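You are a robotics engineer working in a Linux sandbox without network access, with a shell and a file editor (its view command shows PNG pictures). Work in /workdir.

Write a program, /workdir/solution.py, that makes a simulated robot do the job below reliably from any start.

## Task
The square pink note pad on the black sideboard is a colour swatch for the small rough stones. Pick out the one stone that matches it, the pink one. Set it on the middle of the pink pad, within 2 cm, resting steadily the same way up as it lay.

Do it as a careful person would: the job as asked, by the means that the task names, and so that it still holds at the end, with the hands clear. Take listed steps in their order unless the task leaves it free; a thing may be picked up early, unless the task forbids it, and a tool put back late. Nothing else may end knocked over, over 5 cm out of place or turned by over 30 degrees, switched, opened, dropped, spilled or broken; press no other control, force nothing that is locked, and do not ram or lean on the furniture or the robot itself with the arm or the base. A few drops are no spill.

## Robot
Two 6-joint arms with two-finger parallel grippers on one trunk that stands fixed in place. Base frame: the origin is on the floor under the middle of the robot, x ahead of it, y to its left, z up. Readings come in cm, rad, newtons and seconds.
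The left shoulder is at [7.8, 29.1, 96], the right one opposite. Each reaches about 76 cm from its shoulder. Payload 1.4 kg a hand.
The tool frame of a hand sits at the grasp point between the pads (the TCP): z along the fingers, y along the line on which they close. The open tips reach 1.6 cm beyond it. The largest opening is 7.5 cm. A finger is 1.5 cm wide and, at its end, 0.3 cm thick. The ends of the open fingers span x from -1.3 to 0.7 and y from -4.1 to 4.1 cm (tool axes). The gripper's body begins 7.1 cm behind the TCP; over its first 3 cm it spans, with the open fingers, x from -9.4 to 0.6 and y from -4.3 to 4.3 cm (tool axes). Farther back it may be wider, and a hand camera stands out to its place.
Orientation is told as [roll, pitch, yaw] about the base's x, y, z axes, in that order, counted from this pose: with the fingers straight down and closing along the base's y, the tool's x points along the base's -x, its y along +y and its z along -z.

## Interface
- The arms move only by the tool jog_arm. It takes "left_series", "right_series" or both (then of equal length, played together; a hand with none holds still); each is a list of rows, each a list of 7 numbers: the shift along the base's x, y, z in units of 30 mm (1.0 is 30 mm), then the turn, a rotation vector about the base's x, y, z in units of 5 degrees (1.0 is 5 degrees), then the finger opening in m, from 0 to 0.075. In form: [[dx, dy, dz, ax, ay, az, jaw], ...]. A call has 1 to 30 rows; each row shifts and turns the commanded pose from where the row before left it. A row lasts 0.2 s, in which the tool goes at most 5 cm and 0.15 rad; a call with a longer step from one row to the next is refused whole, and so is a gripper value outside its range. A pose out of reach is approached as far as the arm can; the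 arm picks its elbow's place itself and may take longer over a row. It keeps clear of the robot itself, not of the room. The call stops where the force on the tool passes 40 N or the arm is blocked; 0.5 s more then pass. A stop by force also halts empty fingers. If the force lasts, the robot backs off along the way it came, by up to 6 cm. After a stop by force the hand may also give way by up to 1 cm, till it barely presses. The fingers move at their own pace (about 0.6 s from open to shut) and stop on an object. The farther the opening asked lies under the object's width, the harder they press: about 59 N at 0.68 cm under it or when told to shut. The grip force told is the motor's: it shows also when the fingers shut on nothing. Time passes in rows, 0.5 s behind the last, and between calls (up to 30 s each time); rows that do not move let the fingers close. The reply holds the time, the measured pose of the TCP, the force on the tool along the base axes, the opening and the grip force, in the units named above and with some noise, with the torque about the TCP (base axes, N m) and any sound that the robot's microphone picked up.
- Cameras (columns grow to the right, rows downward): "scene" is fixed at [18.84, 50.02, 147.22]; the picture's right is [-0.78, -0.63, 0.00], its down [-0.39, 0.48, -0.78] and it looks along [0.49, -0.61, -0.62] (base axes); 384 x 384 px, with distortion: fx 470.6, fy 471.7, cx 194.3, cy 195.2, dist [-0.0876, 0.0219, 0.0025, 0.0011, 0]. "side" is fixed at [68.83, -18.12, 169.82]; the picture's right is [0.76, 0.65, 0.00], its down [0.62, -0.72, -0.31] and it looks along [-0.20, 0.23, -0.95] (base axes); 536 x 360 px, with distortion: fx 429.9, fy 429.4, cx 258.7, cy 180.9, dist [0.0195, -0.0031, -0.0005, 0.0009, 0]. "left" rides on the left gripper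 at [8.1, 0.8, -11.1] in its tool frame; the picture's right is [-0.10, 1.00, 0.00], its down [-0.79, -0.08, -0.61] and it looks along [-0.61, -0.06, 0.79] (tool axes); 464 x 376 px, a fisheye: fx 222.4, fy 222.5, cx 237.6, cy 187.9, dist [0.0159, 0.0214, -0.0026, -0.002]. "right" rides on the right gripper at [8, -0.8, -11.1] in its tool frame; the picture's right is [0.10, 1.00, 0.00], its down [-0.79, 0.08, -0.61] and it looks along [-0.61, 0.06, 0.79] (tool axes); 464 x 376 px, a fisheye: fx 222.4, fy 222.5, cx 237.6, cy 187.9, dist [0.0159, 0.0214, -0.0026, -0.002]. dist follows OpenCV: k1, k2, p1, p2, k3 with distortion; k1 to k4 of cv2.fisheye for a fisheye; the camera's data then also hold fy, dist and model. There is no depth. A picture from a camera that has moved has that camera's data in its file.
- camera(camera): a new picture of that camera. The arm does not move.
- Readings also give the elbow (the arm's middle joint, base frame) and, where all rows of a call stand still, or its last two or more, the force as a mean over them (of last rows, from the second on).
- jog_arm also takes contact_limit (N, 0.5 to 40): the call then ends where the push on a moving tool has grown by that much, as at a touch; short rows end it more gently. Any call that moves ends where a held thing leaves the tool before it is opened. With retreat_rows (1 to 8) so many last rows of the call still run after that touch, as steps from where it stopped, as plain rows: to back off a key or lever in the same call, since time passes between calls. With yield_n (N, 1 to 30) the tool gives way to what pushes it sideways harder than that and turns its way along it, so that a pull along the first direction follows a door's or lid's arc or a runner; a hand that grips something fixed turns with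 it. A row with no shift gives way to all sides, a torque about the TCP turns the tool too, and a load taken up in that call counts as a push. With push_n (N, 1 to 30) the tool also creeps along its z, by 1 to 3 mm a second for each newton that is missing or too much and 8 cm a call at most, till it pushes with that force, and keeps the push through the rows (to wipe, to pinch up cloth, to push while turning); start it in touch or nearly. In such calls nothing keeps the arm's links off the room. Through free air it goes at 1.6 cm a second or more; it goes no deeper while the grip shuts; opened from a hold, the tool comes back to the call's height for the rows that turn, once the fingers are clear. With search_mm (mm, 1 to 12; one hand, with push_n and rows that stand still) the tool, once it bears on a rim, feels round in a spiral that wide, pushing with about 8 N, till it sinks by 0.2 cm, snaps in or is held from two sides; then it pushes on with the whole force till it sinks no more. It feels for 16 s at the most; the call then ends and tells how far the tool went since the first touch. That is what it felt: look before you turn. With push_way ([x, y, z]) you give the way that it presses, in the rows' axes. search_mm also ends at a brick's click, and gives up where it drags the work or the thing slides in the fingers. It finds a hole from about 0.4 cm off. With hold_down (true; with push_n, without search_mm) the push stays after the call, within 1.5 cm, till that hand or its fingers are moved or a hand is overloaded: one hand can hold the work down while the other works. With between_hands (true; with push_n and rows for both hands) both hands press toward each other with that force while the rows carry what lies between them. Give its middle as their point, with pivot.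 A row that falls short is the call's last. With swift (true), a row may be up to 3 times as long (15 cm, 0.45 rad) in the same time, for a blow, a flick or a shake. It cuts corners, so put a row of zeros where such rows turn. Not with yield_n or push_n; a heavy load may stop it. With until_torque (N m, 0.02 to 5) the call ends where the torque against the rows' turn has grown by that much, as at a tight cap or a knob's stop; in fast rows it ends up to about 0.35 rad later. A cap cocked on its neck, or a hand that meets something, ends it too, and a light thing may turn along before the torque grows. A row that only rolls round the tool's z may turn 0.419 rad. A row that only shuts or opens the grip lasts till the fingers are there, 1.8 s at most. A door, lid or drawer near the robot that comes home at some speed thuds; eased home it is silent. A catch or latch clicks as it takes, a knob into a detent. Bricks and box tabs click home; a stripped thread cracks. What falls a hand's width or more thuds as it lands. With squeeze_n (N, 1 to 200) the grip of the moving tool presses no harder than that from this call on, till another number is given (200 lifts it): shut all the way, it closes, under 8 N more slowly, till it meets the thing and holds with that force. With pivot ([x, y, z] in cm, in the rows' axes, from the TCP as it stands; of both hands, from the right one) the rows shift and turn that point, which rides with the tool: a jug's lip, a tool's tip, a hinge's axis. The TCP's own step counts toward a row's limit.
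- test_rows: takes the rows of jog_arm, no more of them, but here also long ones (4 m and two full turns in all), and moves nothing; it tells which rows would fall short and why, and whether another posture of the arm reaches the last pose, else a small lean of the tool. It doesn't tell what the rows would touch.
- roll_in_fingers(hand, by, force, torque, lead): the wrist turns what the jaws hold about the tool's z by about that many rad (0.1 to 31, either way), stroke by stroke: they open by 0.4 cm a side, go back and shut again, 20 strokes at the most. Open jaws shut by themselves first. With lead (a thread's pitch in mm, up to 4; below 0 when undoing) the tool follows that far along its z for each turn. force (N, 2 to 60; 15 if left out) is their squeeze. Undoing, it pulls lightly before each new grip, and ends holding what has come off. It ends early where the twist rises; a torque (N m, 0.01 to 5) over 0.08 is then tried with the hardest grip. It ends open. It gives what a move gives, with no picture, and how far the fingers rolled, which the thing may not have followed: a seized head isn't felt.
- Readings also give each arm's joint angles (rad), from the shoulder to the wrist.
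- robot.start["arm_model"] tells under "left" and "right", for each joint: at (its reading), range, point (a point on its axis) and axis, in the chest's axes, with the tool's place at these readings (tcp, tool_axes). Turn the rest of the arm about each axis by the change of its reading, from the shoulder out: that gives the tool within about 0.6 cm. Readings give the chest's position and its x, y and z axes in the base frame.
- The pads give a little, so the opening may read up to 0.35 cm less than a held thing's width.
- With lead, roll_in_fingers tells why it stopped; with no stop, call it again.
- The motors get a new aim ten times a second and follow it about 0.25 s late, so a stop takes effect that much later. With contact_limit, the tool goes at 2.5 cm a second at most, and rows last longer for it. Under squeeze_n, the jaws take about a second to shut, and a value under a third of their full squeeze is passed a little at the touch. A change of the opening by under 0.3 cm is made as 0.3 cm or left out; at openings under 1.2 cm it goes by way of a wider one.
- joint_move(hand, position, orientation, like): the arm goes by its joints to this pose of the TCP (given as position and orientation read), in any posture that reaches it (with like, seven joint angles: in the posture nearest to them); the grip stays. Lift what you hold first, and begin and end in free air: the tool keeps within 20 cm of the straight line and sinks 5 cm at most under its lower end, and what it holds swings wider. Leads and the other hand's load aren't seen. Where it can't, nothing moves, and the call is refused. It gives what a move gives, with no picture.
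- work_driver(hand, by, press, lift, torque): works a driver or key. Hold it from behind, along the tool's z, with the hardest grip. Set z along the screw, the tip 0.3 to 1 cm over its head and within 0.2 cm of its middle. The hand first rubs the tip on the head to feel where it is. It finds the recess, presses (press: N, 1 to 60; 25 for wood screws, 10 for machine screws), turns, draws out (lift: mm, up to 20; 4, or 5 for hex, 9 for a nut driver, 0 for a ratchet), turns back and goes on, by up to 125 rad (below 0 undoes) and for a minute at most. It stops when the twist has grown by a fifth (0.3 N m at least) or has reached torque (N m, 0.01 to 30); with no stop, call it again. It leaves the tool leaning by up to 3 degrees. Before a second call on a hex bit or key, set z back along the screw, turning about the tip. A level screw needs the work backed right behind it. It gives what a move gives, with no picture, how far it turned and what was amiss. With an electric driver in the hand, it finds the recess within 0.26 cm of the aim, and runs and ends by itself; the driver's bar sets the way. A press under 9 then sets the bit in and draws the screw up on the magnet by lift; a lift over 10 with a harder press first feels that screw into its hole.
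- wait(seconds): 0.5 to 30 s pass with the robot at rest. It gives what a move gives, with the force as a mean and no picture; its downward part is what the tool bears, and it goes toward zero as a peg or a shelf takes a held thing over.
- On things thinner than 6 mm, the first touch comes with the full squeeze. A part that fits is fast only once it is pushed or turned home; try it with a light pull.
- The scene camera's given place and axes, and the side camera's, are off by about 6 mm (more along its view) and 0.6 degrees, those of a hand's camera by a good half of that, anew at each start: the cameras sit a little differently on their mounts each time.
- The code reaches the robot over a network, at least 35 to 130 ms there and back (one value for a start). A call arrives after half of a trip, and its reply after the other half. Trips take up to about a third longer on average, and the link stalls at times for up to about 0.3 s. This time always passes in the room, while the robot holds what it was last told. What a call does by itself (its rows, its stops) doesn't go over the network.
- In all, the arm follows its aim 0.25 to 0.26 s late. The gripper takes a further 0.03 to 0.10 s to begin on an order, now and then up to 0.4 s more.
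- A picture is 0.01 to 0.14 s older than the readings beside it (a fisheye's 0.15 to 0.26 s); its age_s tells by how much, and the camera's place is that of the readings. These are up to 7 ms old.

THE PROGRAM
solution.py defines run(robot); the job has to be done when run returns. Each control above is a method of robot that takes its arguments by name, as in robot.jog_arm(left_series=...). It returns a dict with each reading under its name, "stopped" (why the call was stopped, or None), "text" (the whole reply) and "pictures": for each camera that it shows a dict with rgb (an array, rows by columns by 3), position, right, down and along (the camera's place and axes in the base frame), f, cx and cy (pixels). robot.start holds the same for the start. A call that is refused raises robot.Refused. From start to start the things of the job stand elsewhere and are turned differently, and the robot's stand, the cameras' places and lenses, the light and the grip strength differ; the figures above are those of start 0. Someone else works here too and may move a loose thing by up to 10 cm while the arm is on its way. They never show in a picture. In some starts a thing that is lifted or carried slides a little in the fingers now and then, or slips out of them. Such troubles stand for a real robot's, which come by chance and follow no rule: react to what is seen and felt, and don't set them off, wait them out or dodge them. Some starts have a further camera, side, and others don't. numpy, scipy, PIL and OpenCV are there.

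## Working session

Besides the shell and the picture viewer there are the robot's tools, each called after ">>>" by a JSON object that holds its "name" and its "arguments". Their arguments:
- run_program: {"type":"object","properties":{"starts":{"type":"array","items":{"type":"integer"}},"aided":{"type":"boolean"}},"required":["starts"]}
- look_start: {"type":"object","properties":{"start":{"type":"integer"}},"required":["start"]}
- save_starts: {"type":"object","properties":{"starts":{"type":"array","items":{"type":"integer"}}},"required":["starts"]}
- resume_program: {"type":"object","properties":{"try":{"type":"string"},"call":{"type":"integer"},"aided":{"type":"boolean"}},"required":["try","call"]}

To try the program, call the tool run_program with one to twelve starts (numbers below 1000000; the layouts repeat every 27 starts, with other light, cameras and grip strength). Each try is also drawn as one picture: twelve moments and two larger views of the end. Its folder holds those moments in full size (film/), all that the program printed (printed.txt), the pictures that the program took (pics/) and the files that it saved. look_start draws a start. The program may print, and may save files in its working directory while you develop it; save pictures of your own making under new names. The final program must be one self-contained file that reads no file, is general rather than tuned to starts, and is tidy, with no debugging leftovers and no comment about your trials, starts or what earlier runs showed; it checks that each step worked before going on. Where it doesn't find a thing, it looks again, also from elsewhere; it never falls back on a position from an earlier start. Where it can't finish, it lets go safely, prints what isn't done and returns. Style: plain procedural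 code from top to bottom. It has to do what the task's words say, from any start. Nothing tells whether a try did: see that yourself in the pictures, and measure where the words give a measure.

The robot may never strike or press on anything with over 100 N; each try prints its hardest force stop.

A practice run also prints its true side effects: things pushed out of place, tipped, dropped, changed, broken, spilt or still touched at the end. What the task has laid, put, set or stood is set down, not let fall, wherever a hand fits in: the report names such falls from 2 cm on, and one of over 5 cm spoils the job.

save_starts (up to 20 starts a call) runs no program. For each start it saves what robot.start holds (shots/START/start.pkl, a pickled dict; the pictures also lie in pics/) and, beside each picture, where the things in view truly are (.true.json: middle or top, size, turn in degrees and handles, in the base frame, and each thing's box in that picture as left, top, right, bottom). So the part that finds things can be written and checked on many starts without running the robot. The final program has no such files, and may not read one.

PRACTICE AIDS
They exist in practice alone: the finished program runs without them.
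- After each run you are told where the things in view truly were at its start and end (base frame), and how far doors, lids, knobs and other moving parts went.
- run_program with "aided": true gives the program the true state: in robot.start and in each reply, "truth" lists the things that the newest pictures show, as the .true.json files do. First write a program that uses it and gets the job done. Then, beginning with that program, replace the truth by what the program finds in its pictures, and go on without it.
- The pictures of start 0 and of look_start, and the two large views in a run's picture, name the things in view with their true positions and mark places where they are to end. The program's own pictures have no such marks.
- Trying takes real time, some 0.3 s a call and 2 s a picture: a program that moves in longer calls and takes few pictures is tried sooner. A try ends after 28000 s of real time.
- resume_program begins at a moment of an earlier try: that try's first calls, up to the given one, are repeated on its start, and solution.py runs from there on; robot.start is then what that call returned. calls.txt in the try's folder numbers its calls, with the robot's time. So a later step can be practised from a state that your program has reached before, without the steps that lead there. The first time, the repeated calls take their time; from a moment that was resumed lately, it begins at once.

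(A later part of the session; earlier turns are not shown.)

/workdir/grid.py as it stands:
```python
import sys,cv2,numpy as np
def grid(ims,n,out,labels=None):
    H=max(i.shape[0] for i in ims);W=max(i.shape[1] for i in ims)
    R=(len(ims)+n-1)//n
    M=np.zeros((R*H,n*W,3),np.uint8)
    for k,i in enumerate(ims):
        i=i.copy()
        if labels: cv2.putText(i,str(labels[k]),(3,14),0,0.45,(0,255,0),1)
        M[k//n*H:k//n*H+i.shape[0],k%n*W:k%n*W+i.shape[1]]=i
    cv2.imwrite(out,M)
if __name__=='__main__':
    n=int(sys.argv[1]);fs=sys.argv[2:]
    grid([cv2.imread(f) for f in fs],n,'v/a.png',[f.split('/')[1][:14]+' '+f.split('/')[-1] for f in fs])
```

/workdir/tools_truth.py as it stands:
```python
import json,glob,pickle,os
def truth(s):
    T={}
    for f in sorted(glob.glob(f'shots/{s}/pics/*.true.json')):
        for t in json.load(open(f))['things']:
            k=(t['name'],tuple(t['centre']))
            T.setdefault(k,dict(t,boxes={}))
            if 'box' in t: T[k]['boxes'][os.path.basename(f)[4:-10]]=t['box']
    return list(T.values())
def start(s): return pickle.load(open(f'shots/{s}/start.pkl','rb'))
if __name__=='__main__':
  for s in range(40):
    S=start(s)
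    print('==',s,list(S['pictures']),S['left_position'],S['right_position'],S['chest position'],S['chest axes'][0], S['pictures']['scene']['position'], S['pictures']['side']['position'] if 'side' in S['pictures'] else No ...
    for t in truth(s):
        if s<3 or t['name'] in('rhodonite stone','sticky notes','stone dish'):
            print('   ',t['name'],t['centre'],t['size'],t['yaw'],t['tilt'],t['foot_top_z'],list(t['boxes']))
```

View /workdir/v/a.png

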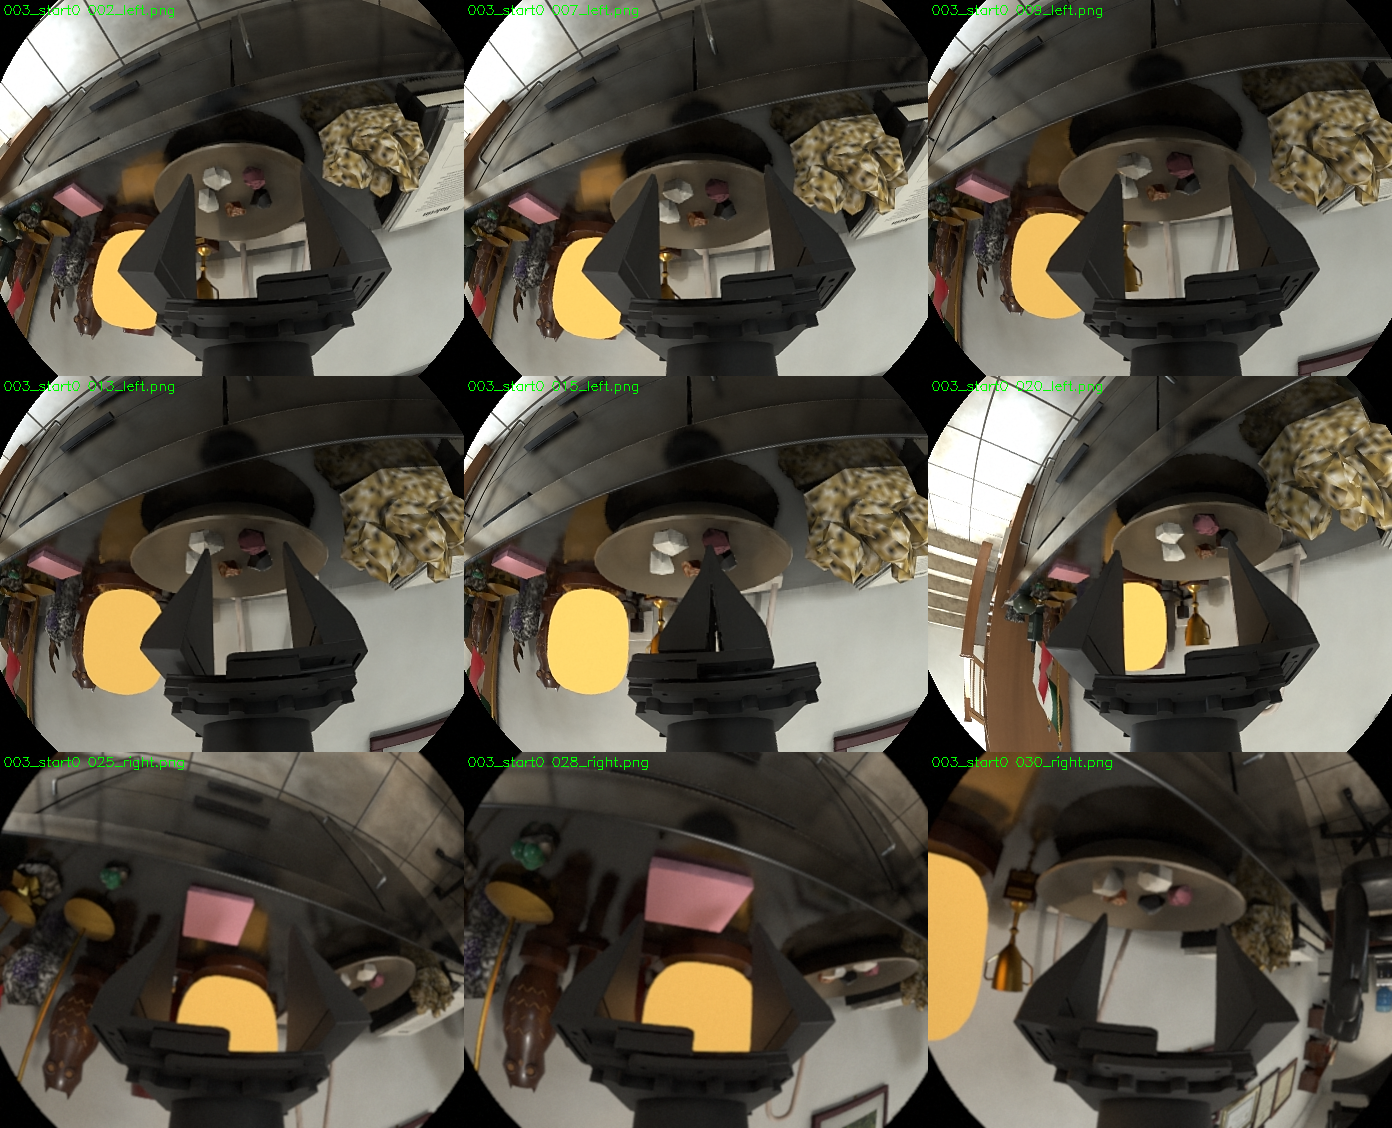

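```bash
cd /workdir && cat > cam.py <<'E'
import numpy as np,cv2
def axes(p): return np.array([p['right'],p['down'],p['along']],float)
def K(p): return np.array([[p['f'],0,p['cx']],[0,p.get('fy',p['f']),p['cy']],[0,0,1.]])
def projc(p,X):
    X=np.atleast_2d(X).astype(float);d=np.array(p.get('dist',[0]*5),float)
    if p.get('model')=='fisheye':
        r=np.hypot(X[:,0],X[:,1])+1e-12;th=np.arctan2(r,X[:,2])
        td=th*(1+d[0]*th**2+d[1]*th**4+d[2]*th**6+d[3]*th**8)
        u=X[:,:2]*(td/r)[:,None]
    else:
        x,y=X[:,0]/X[:,2],X[:,1]/X[:,2];r2=x*x+y*y;k=1+d[0]*r2+d[1]*r2**2+d[4]*r2**3
        u=np.c_[x*k+2*d[2]*x*y+d[3]*(r2+2*x*x),y*k+d[2]*(r2+2*y*y)+2*d[3]*x*y]
    return u*[p['f'],p.get('fy',p['f'])]+[p['cx'],p['cy']]
def proj(p,X): return projc(p,(np.atleast_2d(X)-p['position'])@axes(p).T)
def padcorners(c,yaw,z,s=3.8):
    a=np.radians(yaw)+np.pi/4+np.arange(4)*np.pi/2
    return np.c_[c[0]+s*2**.5*np.cos(a),c[1]+s*2**.5*np.sin(a),np.full(4,z)]
E
cat > ov.py <<'E'
import pickle,sys
from cam import *
from grid import grid
L=pickle.load(open('runs/003_start0/log.pkl','rb'))
ims=[]
for e in L:
    if e[0]=='pic' and e[1] in('left','right'):
        p=e[2]['pictures'][e[1]]
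        im=cv2.resize((255*(p['rgb'][...,::-1]/255.)**.7).astype(np.uint8),None,fx=2,fy=2,interpolation=cv2.INTER_CUBIC)
        X=np.vstack([padcorners([62.3,-16.8],-86,83),[[66.4,16.1,83.5],[64.7,11.1,83.5],[69,8,83.7],[73.3,11.1,83.4],[71.6,16.1,83.6],[59.5,-30,82.9]],[[69+11.6*np.cos(a),12.5+11.6*np.sin(a),85.8] for a in np.arange(0,6.28,.2)]])
        for u in proj(p,X): cv2.circle(im,tuple(np.round(u*2+.5).astype(int)),2,(0,255,0),-1)
        ims.append(im[150:520,:800])
grid([ims[i] for i in (0,3,6,7,9,10,11,8)],2,'v/a.png')
E
python3 ov.py
```

```text
(no output)
```

View /workdir/v/a.png

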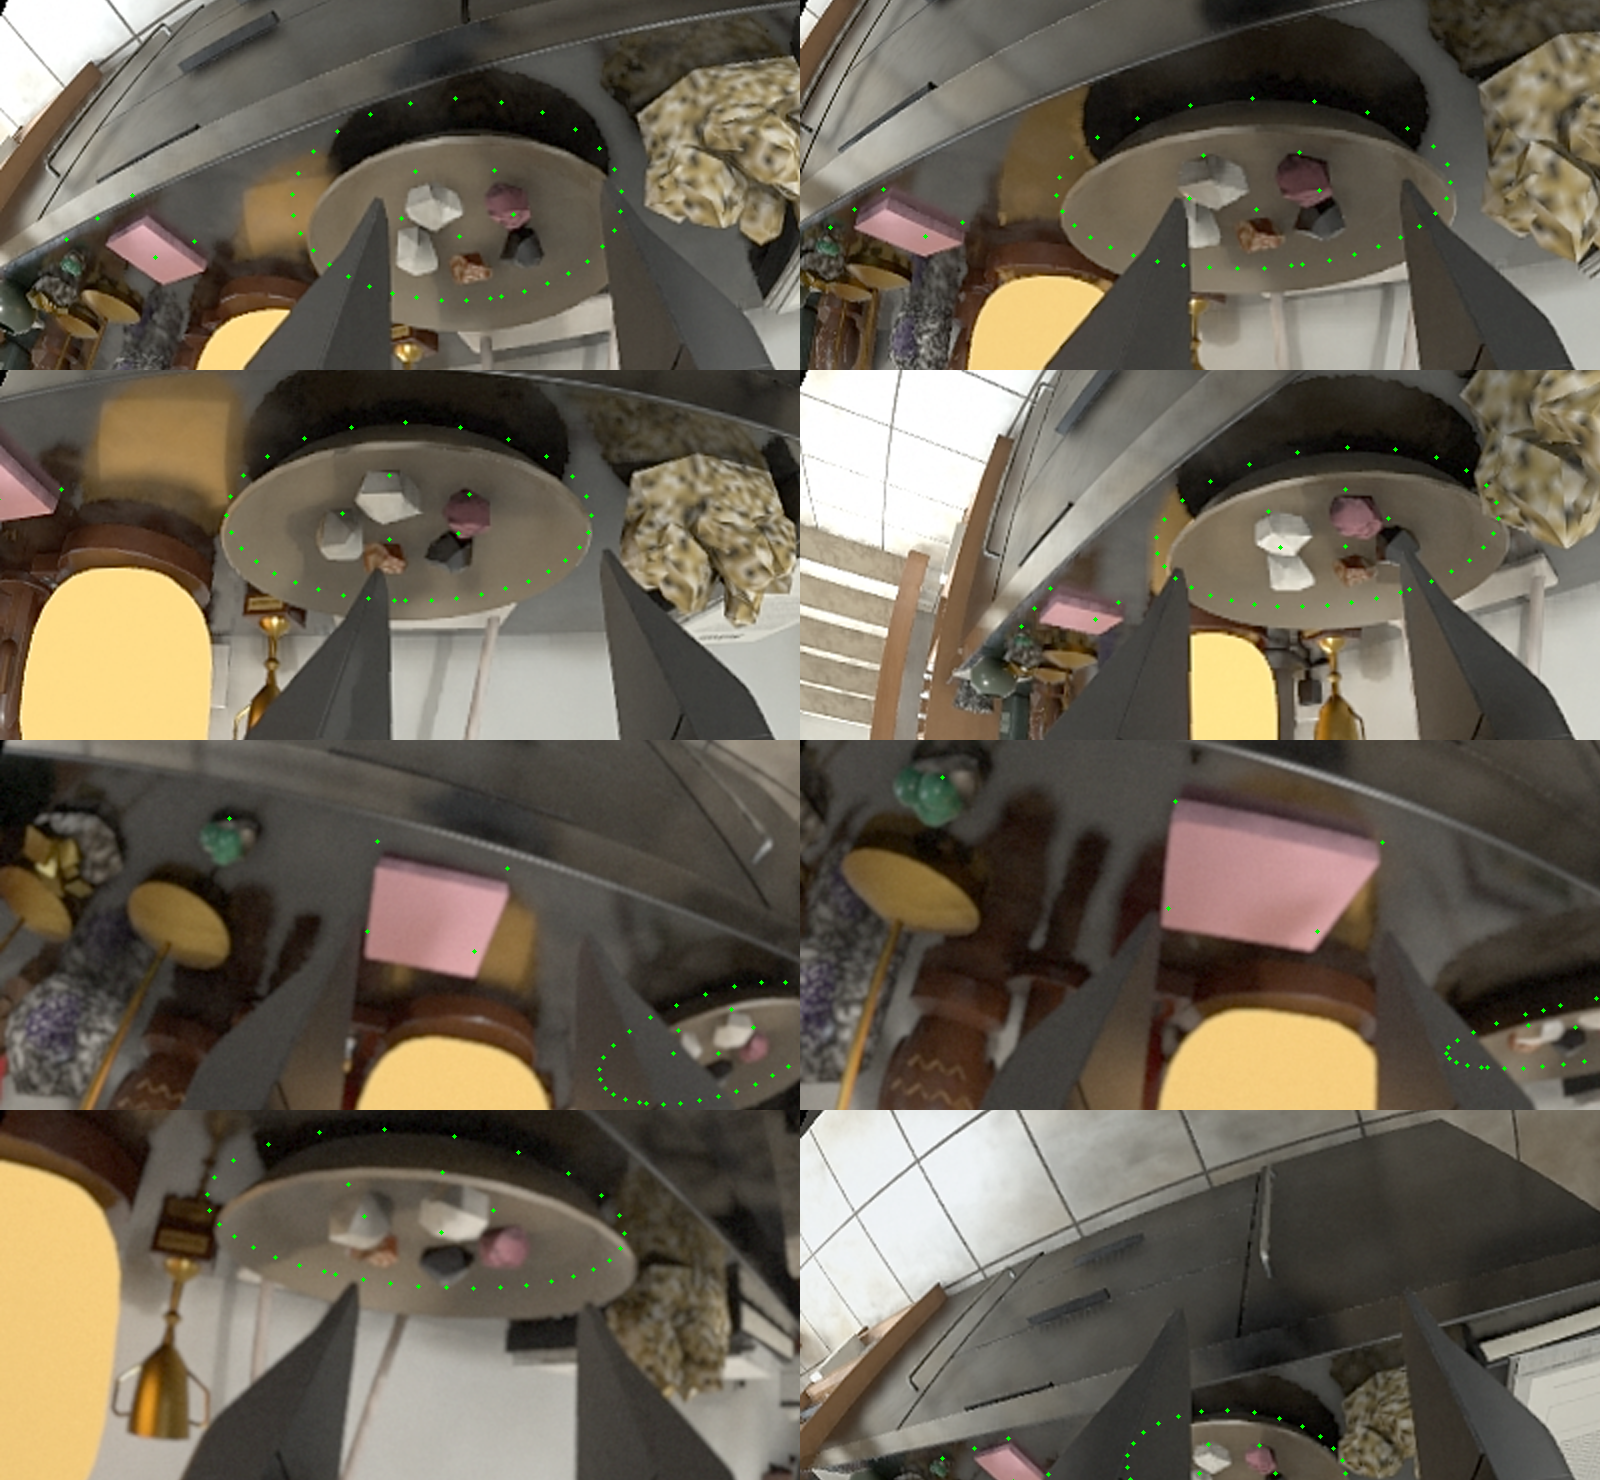

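>>> {"name": "save_starts", "arguments": {"starts": [40,41,42,43,44,45,46,47,48,49,50,51,52,53,54,55,56,57,58,59]}}

```text
shots/40: start.pkl, pics/000_scene.true.json, pics/000_right.true.json, pics/000_left.true.json, pics/000_side.true.json
shots/41: start.pkl, pics/000_scene.true.json, pics/000_right.true.json, pics/000_left.true.json, pics/000_side.true.json
shots/42: start.pkl, pics/000_scene.true.json, pics/000_right.true.json, pics/000_left.true.json, pics/000_side.true.json
shots/43: start.pkl, pics/000_scene.true.json, pics/000_right.true.json, pics/000_left.true.json, pics/000_side.true.json
shots/44: start.pkl, pics/000_scene.true.json, pics/000_right.true.json, pics/000_left.true.json, pics/000_side.true.json
shots/45: start.pkl, pics/000_scene.true.json, pics/000_right.true.json, pics/000_left.true.json, pics/000_side.true.json
shots/46: start.pkl, pics/000_scene.true.json, pics/000_right.true.json, pics/000_left.true.json, pics/000_side.true.json
shots/47: start.pkl, pics/000_scene.true.json, pics/000_right.true.json, pics/000_left.true.json, pics/000_side.true.json
shots/48: start.pkl, pics/000_scene.true.json, pics/000_right.true.json, pics/000_left.true.json, pics/000_side.true.json
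shots/49: start.pkl, pics/000_scene.true.json, pics/000_right.true.json, pics/000_left.true.json, pics/000_side.true.json
shots/50: start.pkl, pics/000_scene.true.json, pics/000_right.true.json, pics/000_left.true.json, pics/000_side.true.json
shots/51: start.pkl, pics/000_scene.true.json, pics/000_right.true.json, pics/000_left.true.json, pics/000_side.true.json
shots/52: start.pkl, pics/000_scene.true.json, pics/000_right.true.json, pics/000_left.true.json, pics/000_side.true.json
shots/53: start.pkl, pics/000_scene.true.json, pics/000_right.true.json, pics/000_left.true.json, pics/000_side.true.json
shots/54: start.pkl, pics/000_scene.true.json, pics/000_right.true.json, pics/000_left.true.json, pics/000_side.true.json
shots/55: start.pkl, pics/000_scene.true.json, pics/000_right.true.json, pics/000_left.true.json, pics/000_side.true.json
shots/56: start.pkl, pics/000_scene.true.json, pics/000_right.true.json, pics/000_left.true.json, pics/000_side.true.json
shots/57: start.pkl, pics/000_scene.true.json, pics/000_right.true.json, pics/000_left.true.json, pics/000_side.true.json
shots/58: start.pkl, pics/000_scene.true.json, pics/000_right.true.json, pics/000_left.true.json, pics/000_side.true.json
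shots/59: start.pkl, pics/000_scene.true.json, pics/000_right.true.json, pics/000_left.true.json, pics/000_side.true.json
```

>>> {"name": "save_starts", "arguments": {"starts": [60,61,62,63,64,65,66,67,68,69,70,71,72,73,74,75,76,77,78,79]}}

```text
shots/60: start.pkl, pics/000_scene.true.json, pics/000_right.true.json, pics/000_left.true.json, pics/000_side.true.json
shots/61: start.pkl, pics/000_scene.true.json, pics/000_right.true.json, pics/000_left.true.json, pics/000_side.true.json
shots/62: start.pkl, pics/000_scene.true.json, pics/000_right.true.json, pics/000_left.true.json, pics/000_side.true.json
shots/63: start.pkl, pics/000_scene.true.json, pics/000_right.true.json, pics/000_left.true.json, pics/000_side.true.json
shots/64: start.pkl, pics/000_scene.true.json, pics/000_right.true.json, pics/000_left.true.json, pics/000_side.true.json
shots/65: start.pkl, pics/000_scene.true.json, pics/000_right.true.json, pics/000_left.true.json, pics/000_side.true.json
shots/66: start.pkl, pics/000_scene.true.json, pics/000_right.true.json, pics/000_left.true.json, pics/000_side.true.json
shots/67: start.pkl, pics/000_scene.true.json, pics/000_right.true.json, pics/000_left.true.json, pics/000_side.true.json
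shots/68: start.pkl, pics/000_scene.true.json, pics/000_right.true.json, pics/000_left.true.json, pics/000_side.true.json
shots/69: start.pkl, pics/000_scene.true.json, pics/000_right.true.json, pics/000_left.true.json, pics/000_side.true.json
shots/70: start.pkl, pics/000_scene.true.json, pics/000_right.true.json, pics/000_left.true.json, pics/000_side.true.json
shots/71: start.pkl, pics/000_scene.true.json, pics/000_right.true.json, pics/000_left.true.json, pics/000_side.true.json
shots/72: start.pkl, pics/000_scene.true.json, pics/000_right.true.json, pics/000_left.true.json, pics/000_side.true.json
shots/73: start.pkl, pics/000_scene.true.json, pics/000_right.true.json, pics/000_left.true.json, pics/000_side.true.json
shots/74: start.pkl, pics/000_scene.true.json, pics/000_right.true.json, pics/000_left.true.json, pics/000_side.true.json
shots/75: start.pkl, pics/000_scene.true.json, pics/000_right.true.json, pics/000_left.true.json, pics/000_side.true.json
shots/76: start.pkl, pics/000_scene.true.json, pics/000_right.true.json, pics/000_left.true.json, pics/000_side.true.json
shots/77: start.pkl, pics/000_scene.true.json, pics/000_right.true.json, pics/000_left.true.json, pics/000_side.true.json
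shots/78: start.pkl, pics/000_scene.true.json, pics/000_right.true.json, pics/000_left.true.json, pics/000_side.true.json
shots/79: start.pkl, pics/000_scene.true.json, pics/000_right.true.json, pics/000_left.true.json, pics/000_side.true.json
```

>>> {"name": "save_starts", "arguments": {"starts": [80,81,82,83,84,85,86,87,88,89,90,91,92,93,94,95,96,97,98,99]}}

```text
shots/80: start.pkl, pics/000_scene.true.json, pics/000_right.true.json, pics/000_left.true.json, pics/000_side.true.json
shots/81: start.pkl, pics/000_scene.true.json, pics/000_right.true.json, pics/000_left.true.json, pics/000_side.true.json
shots/82: start.pkl, pics/000_scene.true.json, pics/000_right.true.json, pics/000_left.true.json, pics/000_side.true.json
shots/83: start.pkl, pics/000_scene.true.json, pics/000_right.true.json, pics/000_left.true.json, pics/000_side.true.json
shots/84: start.pkl, pics/000_scene.true.json, pics/000_right.true.json, pics/000_left.true.json, pics/000_side.true.json
shots/85: start.pkl, pics/000_scene.true.json, pics/000_right.true.json, pics/000_left.true.json, pics/000_side.true.json
shots/86: start.pkl, pics/000_scene.true.json, pics/000_right.true.json, pics/000_left.true.json, pics/000_side.true.json
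shots/87: start.pkl, pics/000_scene.true.json, pics/000_right.true.json, pics/000_left.true.json, pics/000_side.true.json
shots/88: start.pkl, pics/000_scene.true.json, pics/000_right.true.json, pics/000_left.true.json, pics/000_side.true.json
shots/89: start.pkl, pics/000_scene.true.json, pics/000_right.true.json, pics/000_left.true.json, pics/000_side.true.json
shots/90: start.pkl, pics/000_scene.true.json, pics/000_right.true.json, pics/000_left.true.json, pics/000_side.true.json
shots/91: start.pkl, pics/000_scene.true.json, pics/000_right.true.json, pics/000_left.true.json, pics/000_side.true.json
shots/92: start.pkl, pics/000_scene.true.json, pics/000_right.true.json, pics/000_left.true.json, pics/000_side.true.json
shots/93: start.pkl, pics/000_scene.true.json, pics/000_right.true.json, pics/000_left.true.json, pics/000_side.true.json
shots/94: start.pkl, pics/000_scene.true.json, pics/000_right.true.json, pics/000_left.true.json, pics/000_side.true.json
shots/95: start.pkl, pics/000_scene.true.json, pics/000_right.true.json, pics/000_left.true.json, pics/000_side.true.json
shots/96: start.pkl, pics/000_scene.true.json, pics/000_right.true.json, pics/000_left.true.json, pics/000_side.true.json
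shots/97: start.pkl, pics/000_scene.true.json, pics/000_right.true.json, pics/000_left.true.json, pics/000_side.true.json
shots/98: start.pkl, pics/000_scene.true.json, pics/000_right.true.json, pics/000_left.true.json, pics/000_side.true.json
shots/99: start.pkl, pics/000_scene.true.json, pics/000_right.true.json, pics/000_left.true.json, pics/000_side.true.json
```

```bash
cd /workdir && cat > crops.py <<'E'
import cv2,numpy as np
from tools_truth import *
from cam import *
from grid import grid
ims=[];lab=[];rows=[]
for s in range(100):
    S=start(s);T=truth(s);p=S['pictures']['scene']
    row=[]
    for n in('rhodonite stone','sticky notes'):
        t=[t for t in T if t['name']==n][0]
        b=t['boxes'].get('scene')
        u=proj(p,np.array(t['centre']))[0] if b is None else np.array([b[0]+b[2],b[1]+b[3]])/2
        if b is None: print('not in scene',s,n)
        w=32
        row.append(cv2.resize(cv2.getRectSubPix(p['rgb'][...,::-1].copy(),(2*w,2*w),tuple(map(float,u))),(80,80),interpolation=cv2.INTER_CUBIC))
    ims.append(np.hstack(row));lab.append(s)
    if 'side' not in S['pictures']: print('no side',s)
grid(ims,10,'v/a.png',lab)
E
python3 crops.py; python3 -c "import matplotlib; print(matplotlib.__version__)"; python3 -c "import cv2,scipy,numpy; print(cv2.__version__,scipy.__version__,numpy.__version__)"
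```

```text
4.12.0 1.16.1 2.3.5Traceback (most recent call last):
  File "<string>", line 1, in <module>
    import matplotlib; print(matplotlib.__version__)
    ^^^^^^^^^^^^^^^^^
ModuleNotFoundError: No module named 'matplotlib'
```

View /workdir/v/a.png

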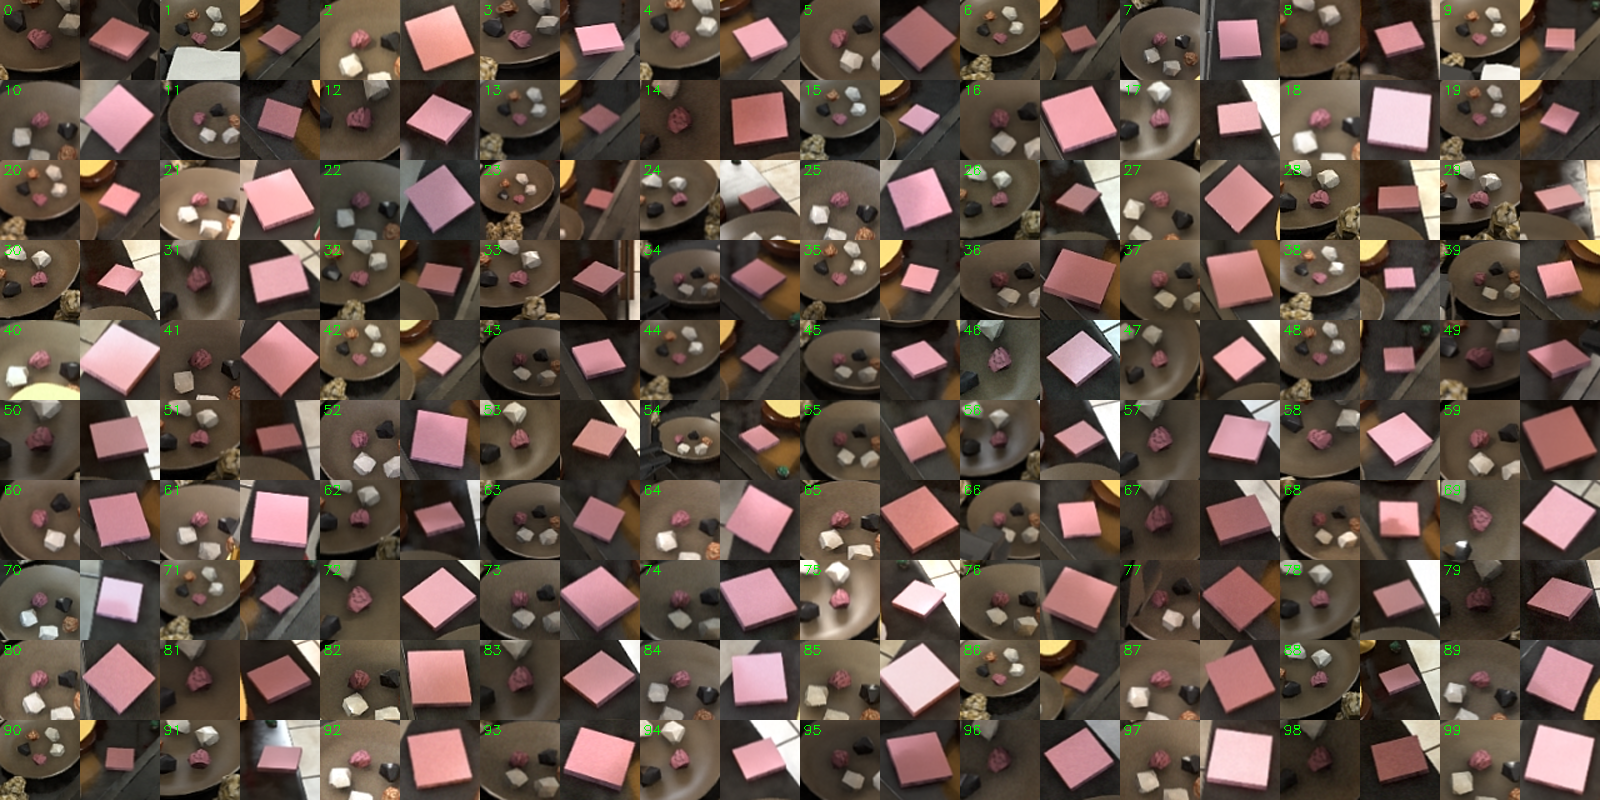

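```bash
cd /workdir && cat > colstat.py <<'E'
import cv2,numpy as np
from tools_truth import *
from cam import *
R={}
for s in range(100):
  S=start(s);T=truth(s)
  for c in('scene','side'):
    p=S['pictures'][c];im=cv2.GaussianBlur(p['rgb'].astype(np.float32),(0,0),1.0)
    L=np.log(im+8);m=L[...,0]+L[...,2]-2*L[...,1];w=L[...,0]-L[...,2]
    ok=(im.max(2)<245)&(im.min(2)>25)
    m0=np.median(m[ok]);w0=np.median(w[ok])
    R.setdefault('neutral',[]).append((m0,w0,0,s))
    st=[t for t in T if t['name']=='rhodonite stone'][0]
    if c not in st['boxes']: continue
    b=st['boxes'][c];u=np.array([b[0]+b[2],b[1]+b[3]])/2;off=u-proj(p,np.array(st['centre']))[0]
    R.setdefault('off',[]).append((*off,np.linalg.norm(off)/p['f']*np.linalg.norm(p['position']-st['centre']),s))
    pad=[t for t in T if t['name']=='sticky notes'][0]
    for n,X in dict(stone=st['centre'],agate=np.array(st['centre'])+[6.9,-5,0],dish=np.array(st['centre'])+[2.6,-3.6,-1],quartz=np.array(st['centre'])+[-1.7,-5,0],pad=np.array(pad['centre'])+[0,0,.5]).items():
        x,y=np.round(proj(p,np.array(X))[0]+off).astype(int)
        if not(2<x<im.shape[1]-2 and 2<y<im.shape[0]-2): continue
        R.setdefault(n,[]).append((m[y-1:y+2,x-1:x+2].mean()-m0,w[y-1:y+2,x-1:x+2].mean()-w0,im[y,x,0],s))
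np.set_printoptions(precision=2,suppress=True,linewidth=200)
for n,v in R.items():
    v=np.array(v);print(n,len(v));print(np.percentile(v[:,:3],[0,2,10,50,90,98,100],axis=0).T, v[np.argsort(v[:,0])[:5],3])
E
python3 colstat.py
cat > pk.py <<'E'
import cv2,numpy as np,sys
from tools_truth import *
from grid import grid
ims=[]
for s in [14,21,23,75,85,53,77,98]:
    p=start(s)['pictures']['scene'];im=cv2.GaussianBlur(p['rgb'].astype(np.float32),(0,0),1.0)
    L=np.log(im+8);m=L[...,0]+L[...,2]-2*L[...,1];w=L[...,0]-L[...,2]
    ok=(im.max(2)<245)&(im.min(2)>25);m-=np.median(m[ok]);w-=np.median(w[ok])
    v=m-0.4*np.maximum(w,0)
    ims+=[p['rgb'][...,::-1],cv2.applyColorMap(np.clip(v*255/.5,0,255).astype(np.uint8),cv2.COLORMAP_INFERNO)]
grid([cv2.resize(i,(300,300)) for i in ims],4,'v/a.png')
E
python3 pk.py
```

```text
neutral 200
[[-0.13 -0.09 -0.07 -0.03  0.    0.02  0.07]
 [-0.04  0.01  0.07  0.15  0.23  0.27  0.32]
 [ 0.    0.    0.    0.    0.    0.    0.  ]] [46. 32. 53. 82. 53.]
off 200
[[-8.44 -5.81 -3.63  0.08  3.6   5.2   6.74]
 [-5.21 -4.31 -2.62  0.53  3.98  6.26  9.51]
 [ 0.05  0.11  0.23  0.66  1.34  1.99  2.41]] [ 7. 57. 65. 39. 15.]
stone 200
[[  0.45   0.48   0.51   0.54   0.56   0.57   0.59]
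 [  0.12   0.16   0.19   0.24   0.31   0.35   0.38]
 [ 60.5   69.37  92.86 135.4  171.61 186.67 206.63]] [54. 95. 43. 38. 56.]
agate 200
[[ -0.21   0.     0.02   0.04   0.06   0.08   0.09]
 [ -0.09   0.37   0.42   0.48   0.56   0.6    0.63]
 [ 72.14  85.47 101.68 141.91 186.79 210.98 251.55]] [40. 21. 61.  2. 40.]
dish 200
[[ -0.18  -0.07  -0.05  -0.03  -0.02   0.     0.02]
 [  0.08   0.11   0.14   0.19   0.27   0.31   0.35]
 [ 48.78  54.93  62.89  85.39 114.05 130.94 242.58]] [40. 51. 93. 62. 28.]
quartz 200
[[ -0.04  -0.03  -0.02   0.     0.02   0.03   0.04]
 [ -0.16  -0.14  -0.08  -0.02   0.06   0.11   0.14]
 [107.58 119.96 141.01 185.46 241.76 252.17 254.83]] [21. 37. 36. 37. 68.]
pad 200
[[  0.03   0.21   0.34   0.42   0.44   0.45   0.47]
 [ -0.15  -0.08   0.06   0.18   0.3    0.34   0.35]
 [ 81.57 145.54 156.91 206.54 249.05 254.87 254.95]] [14. 75. 85. 18. 97.]
```

View /workdir/v/a.png

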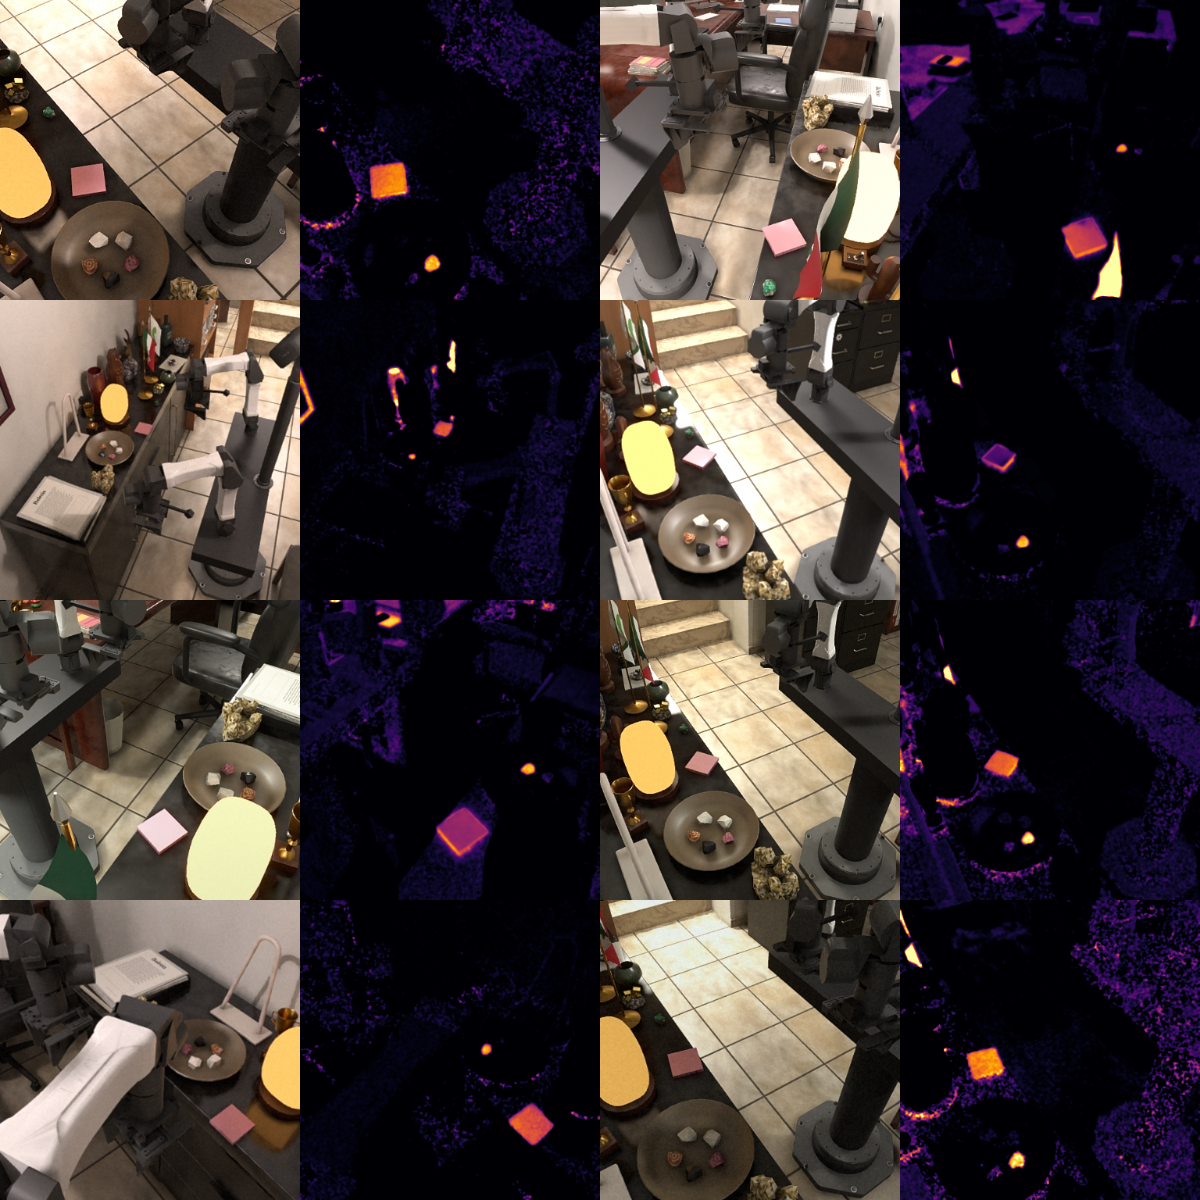

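```bash
cd /workdir && cat > exp_base.py <<'E'
import numpy as np, pickle, cv2
from scipy.spatial.transform import Rotation as Rot
R0=np.diag([-1.,1,-1])
def ori(yaw,tilt):
    return Rot.from_euler('z',yaw,degrees=True).as_matrix()@Rot.from_euler('y',-tilt,degrees=True).as_matrix()@R0
def pose(r,h):
    return np.array(r[h+'_position']),Rot.from_euler('xyz',r[h+'_orientation']).as_matrix()@R0
BASE={'left':np.array([6,30.]),'right':np.array([6,-30.])}
def polar(h,r,a,z): return np.r_[BASE[h]+r*np.array([np.cos(np.radians(a)),np.sin(np.radians(a))]),z]
def topolar(h,p):
    d=np.array(p[:2])-BASE[h];return np.linalg.norm(d),np.degrees(np.arctan2(d[1],d[0]))
def thing(r,n):
    t=[t for t in r['truth'] if t['name']==n]
    return t[0] if t else None
class X:
    def __init__(s,robot):
        s.robot=robot;s.log=[];s.r=robot.start;s.cmd={h:pose(s.r,h) for h in('left','right')};s.jaw={'left':.075,'right':.075}
    def go(s,h,p,R,jaw=None,step=2.,quiet=False,**k):
        if jaw is not None: s.jaw[h]=jaw
        jaw=s.jaw[h]
        p0,Ra=s.cmd[h];p=np.array(p,float)
        d=p-p0; w=Rot.from_matrix(R@Ra.T).as_rotvec()
        n=int(min(28,max(1,np.ceil(np.linalg.norm(d)/step),np.ceil(np.linalg.norm(w)/.08))))
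        rows=[list(d/n/3)+list(np.degrees(w)/n/5)+[jaw]]*n+[[0]*6+[jaw]]*2
        r=s.robot.jog_arm(**{h+'_series':rows},**k)
        s.cmd[h]=(p,R);s.r=r
        pp,RR=pose(r,h)
        short=[l for l in r['text'].split('\n') if 'reach' in l]
        if short or r['stopped']: s.cmd[h]=(pp,RR)
        if not quiet or short or r['stopped']: print('go',np.round(p,1),'err',np.round(pp-p,2),np.round(np.degrees(Rot.from_matrix(RR@R.T).as_rotvec()),1),r['stopped'],r.get(h+'_mean force',r[h+'_force']),r[h+'_gripper_width'],r[h+'_gripper_force'],r['clock'],short)
        s.log.append(('go',h,p,R,r))
        return r
    def pic(s,c,tag=''):
        r=s.robot.camera(camera=c); s.log.append(('pic',c,r,tag,s.r)); return r
    def save(s): pickle.dump(s.log,open('log.pkl','wb'))
E
cat > e2.py <<'E'
def run(robot):
    x=X(robot);h='left'
    st=np.array(thing(x.r,'rhodonite stone')['centre']);pad=np.array(thing(x.r,'sticky notes')['centre'])
    r,a=topolar(h,st)
    x.go(h,polar(h,40,a,101),ori(a,10),jaw=.06,quiet=True)
    x.go(h,polar(h,r-9,a,95),ori(a,30));x.pic(h,'survey')
    x.go(h,polar(h,r-9,a-10,95),ori(a-10,30));x.pic(h,'survey-10')
    x.go(h,polar(h,r-9,a-20,95),ori(a-20,30));x.pic(h,'survey-20')
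    x.go(h,polar(h,r-2,a-16,93),ori(a-16,55));x.pic(h,'hover-16')
    x.go(h,polar(h,r-2,a-10,93),ori(a-10,55));x.pic(h,'hover-10')
    x.go(h,polar(h,r-2,a,93),ori(a,55));x.pic(h,'hover')
    x.go(h,polar(h,r,a,91),ori(a,55));x.pic(h,'hover7')
    x.go(h,polar(h,r,a,89),ori(a,55));x.pic(h,'hover5')
    x.go(h,polar(h,r,a,92),ori(a,55));x.pic(h,'up')
    x.go(h,polar(h,r,a-3,92),ori(a-3,55));x.pic(h,'up-3')
    r2,a2=topolar(h,pad);r2=min(r2,72.5)
    x.go(h,polar(h,r-2,(a+a2)/2,92),ori((a+a2)/2,57),quiet=True)
    x.go(h,polar(h,r2-2,a2,91),ori(a2,64));x.pic(h,'pad8')
    x.go(h,polar(h,r2,a2,88),ori(a2,64));x.pic(h,'pad4');x.pic('scene');x.pic('side')
    x.save()
E
cat exp_base.py e2.py > solution.py
```

```text
(no output)
```

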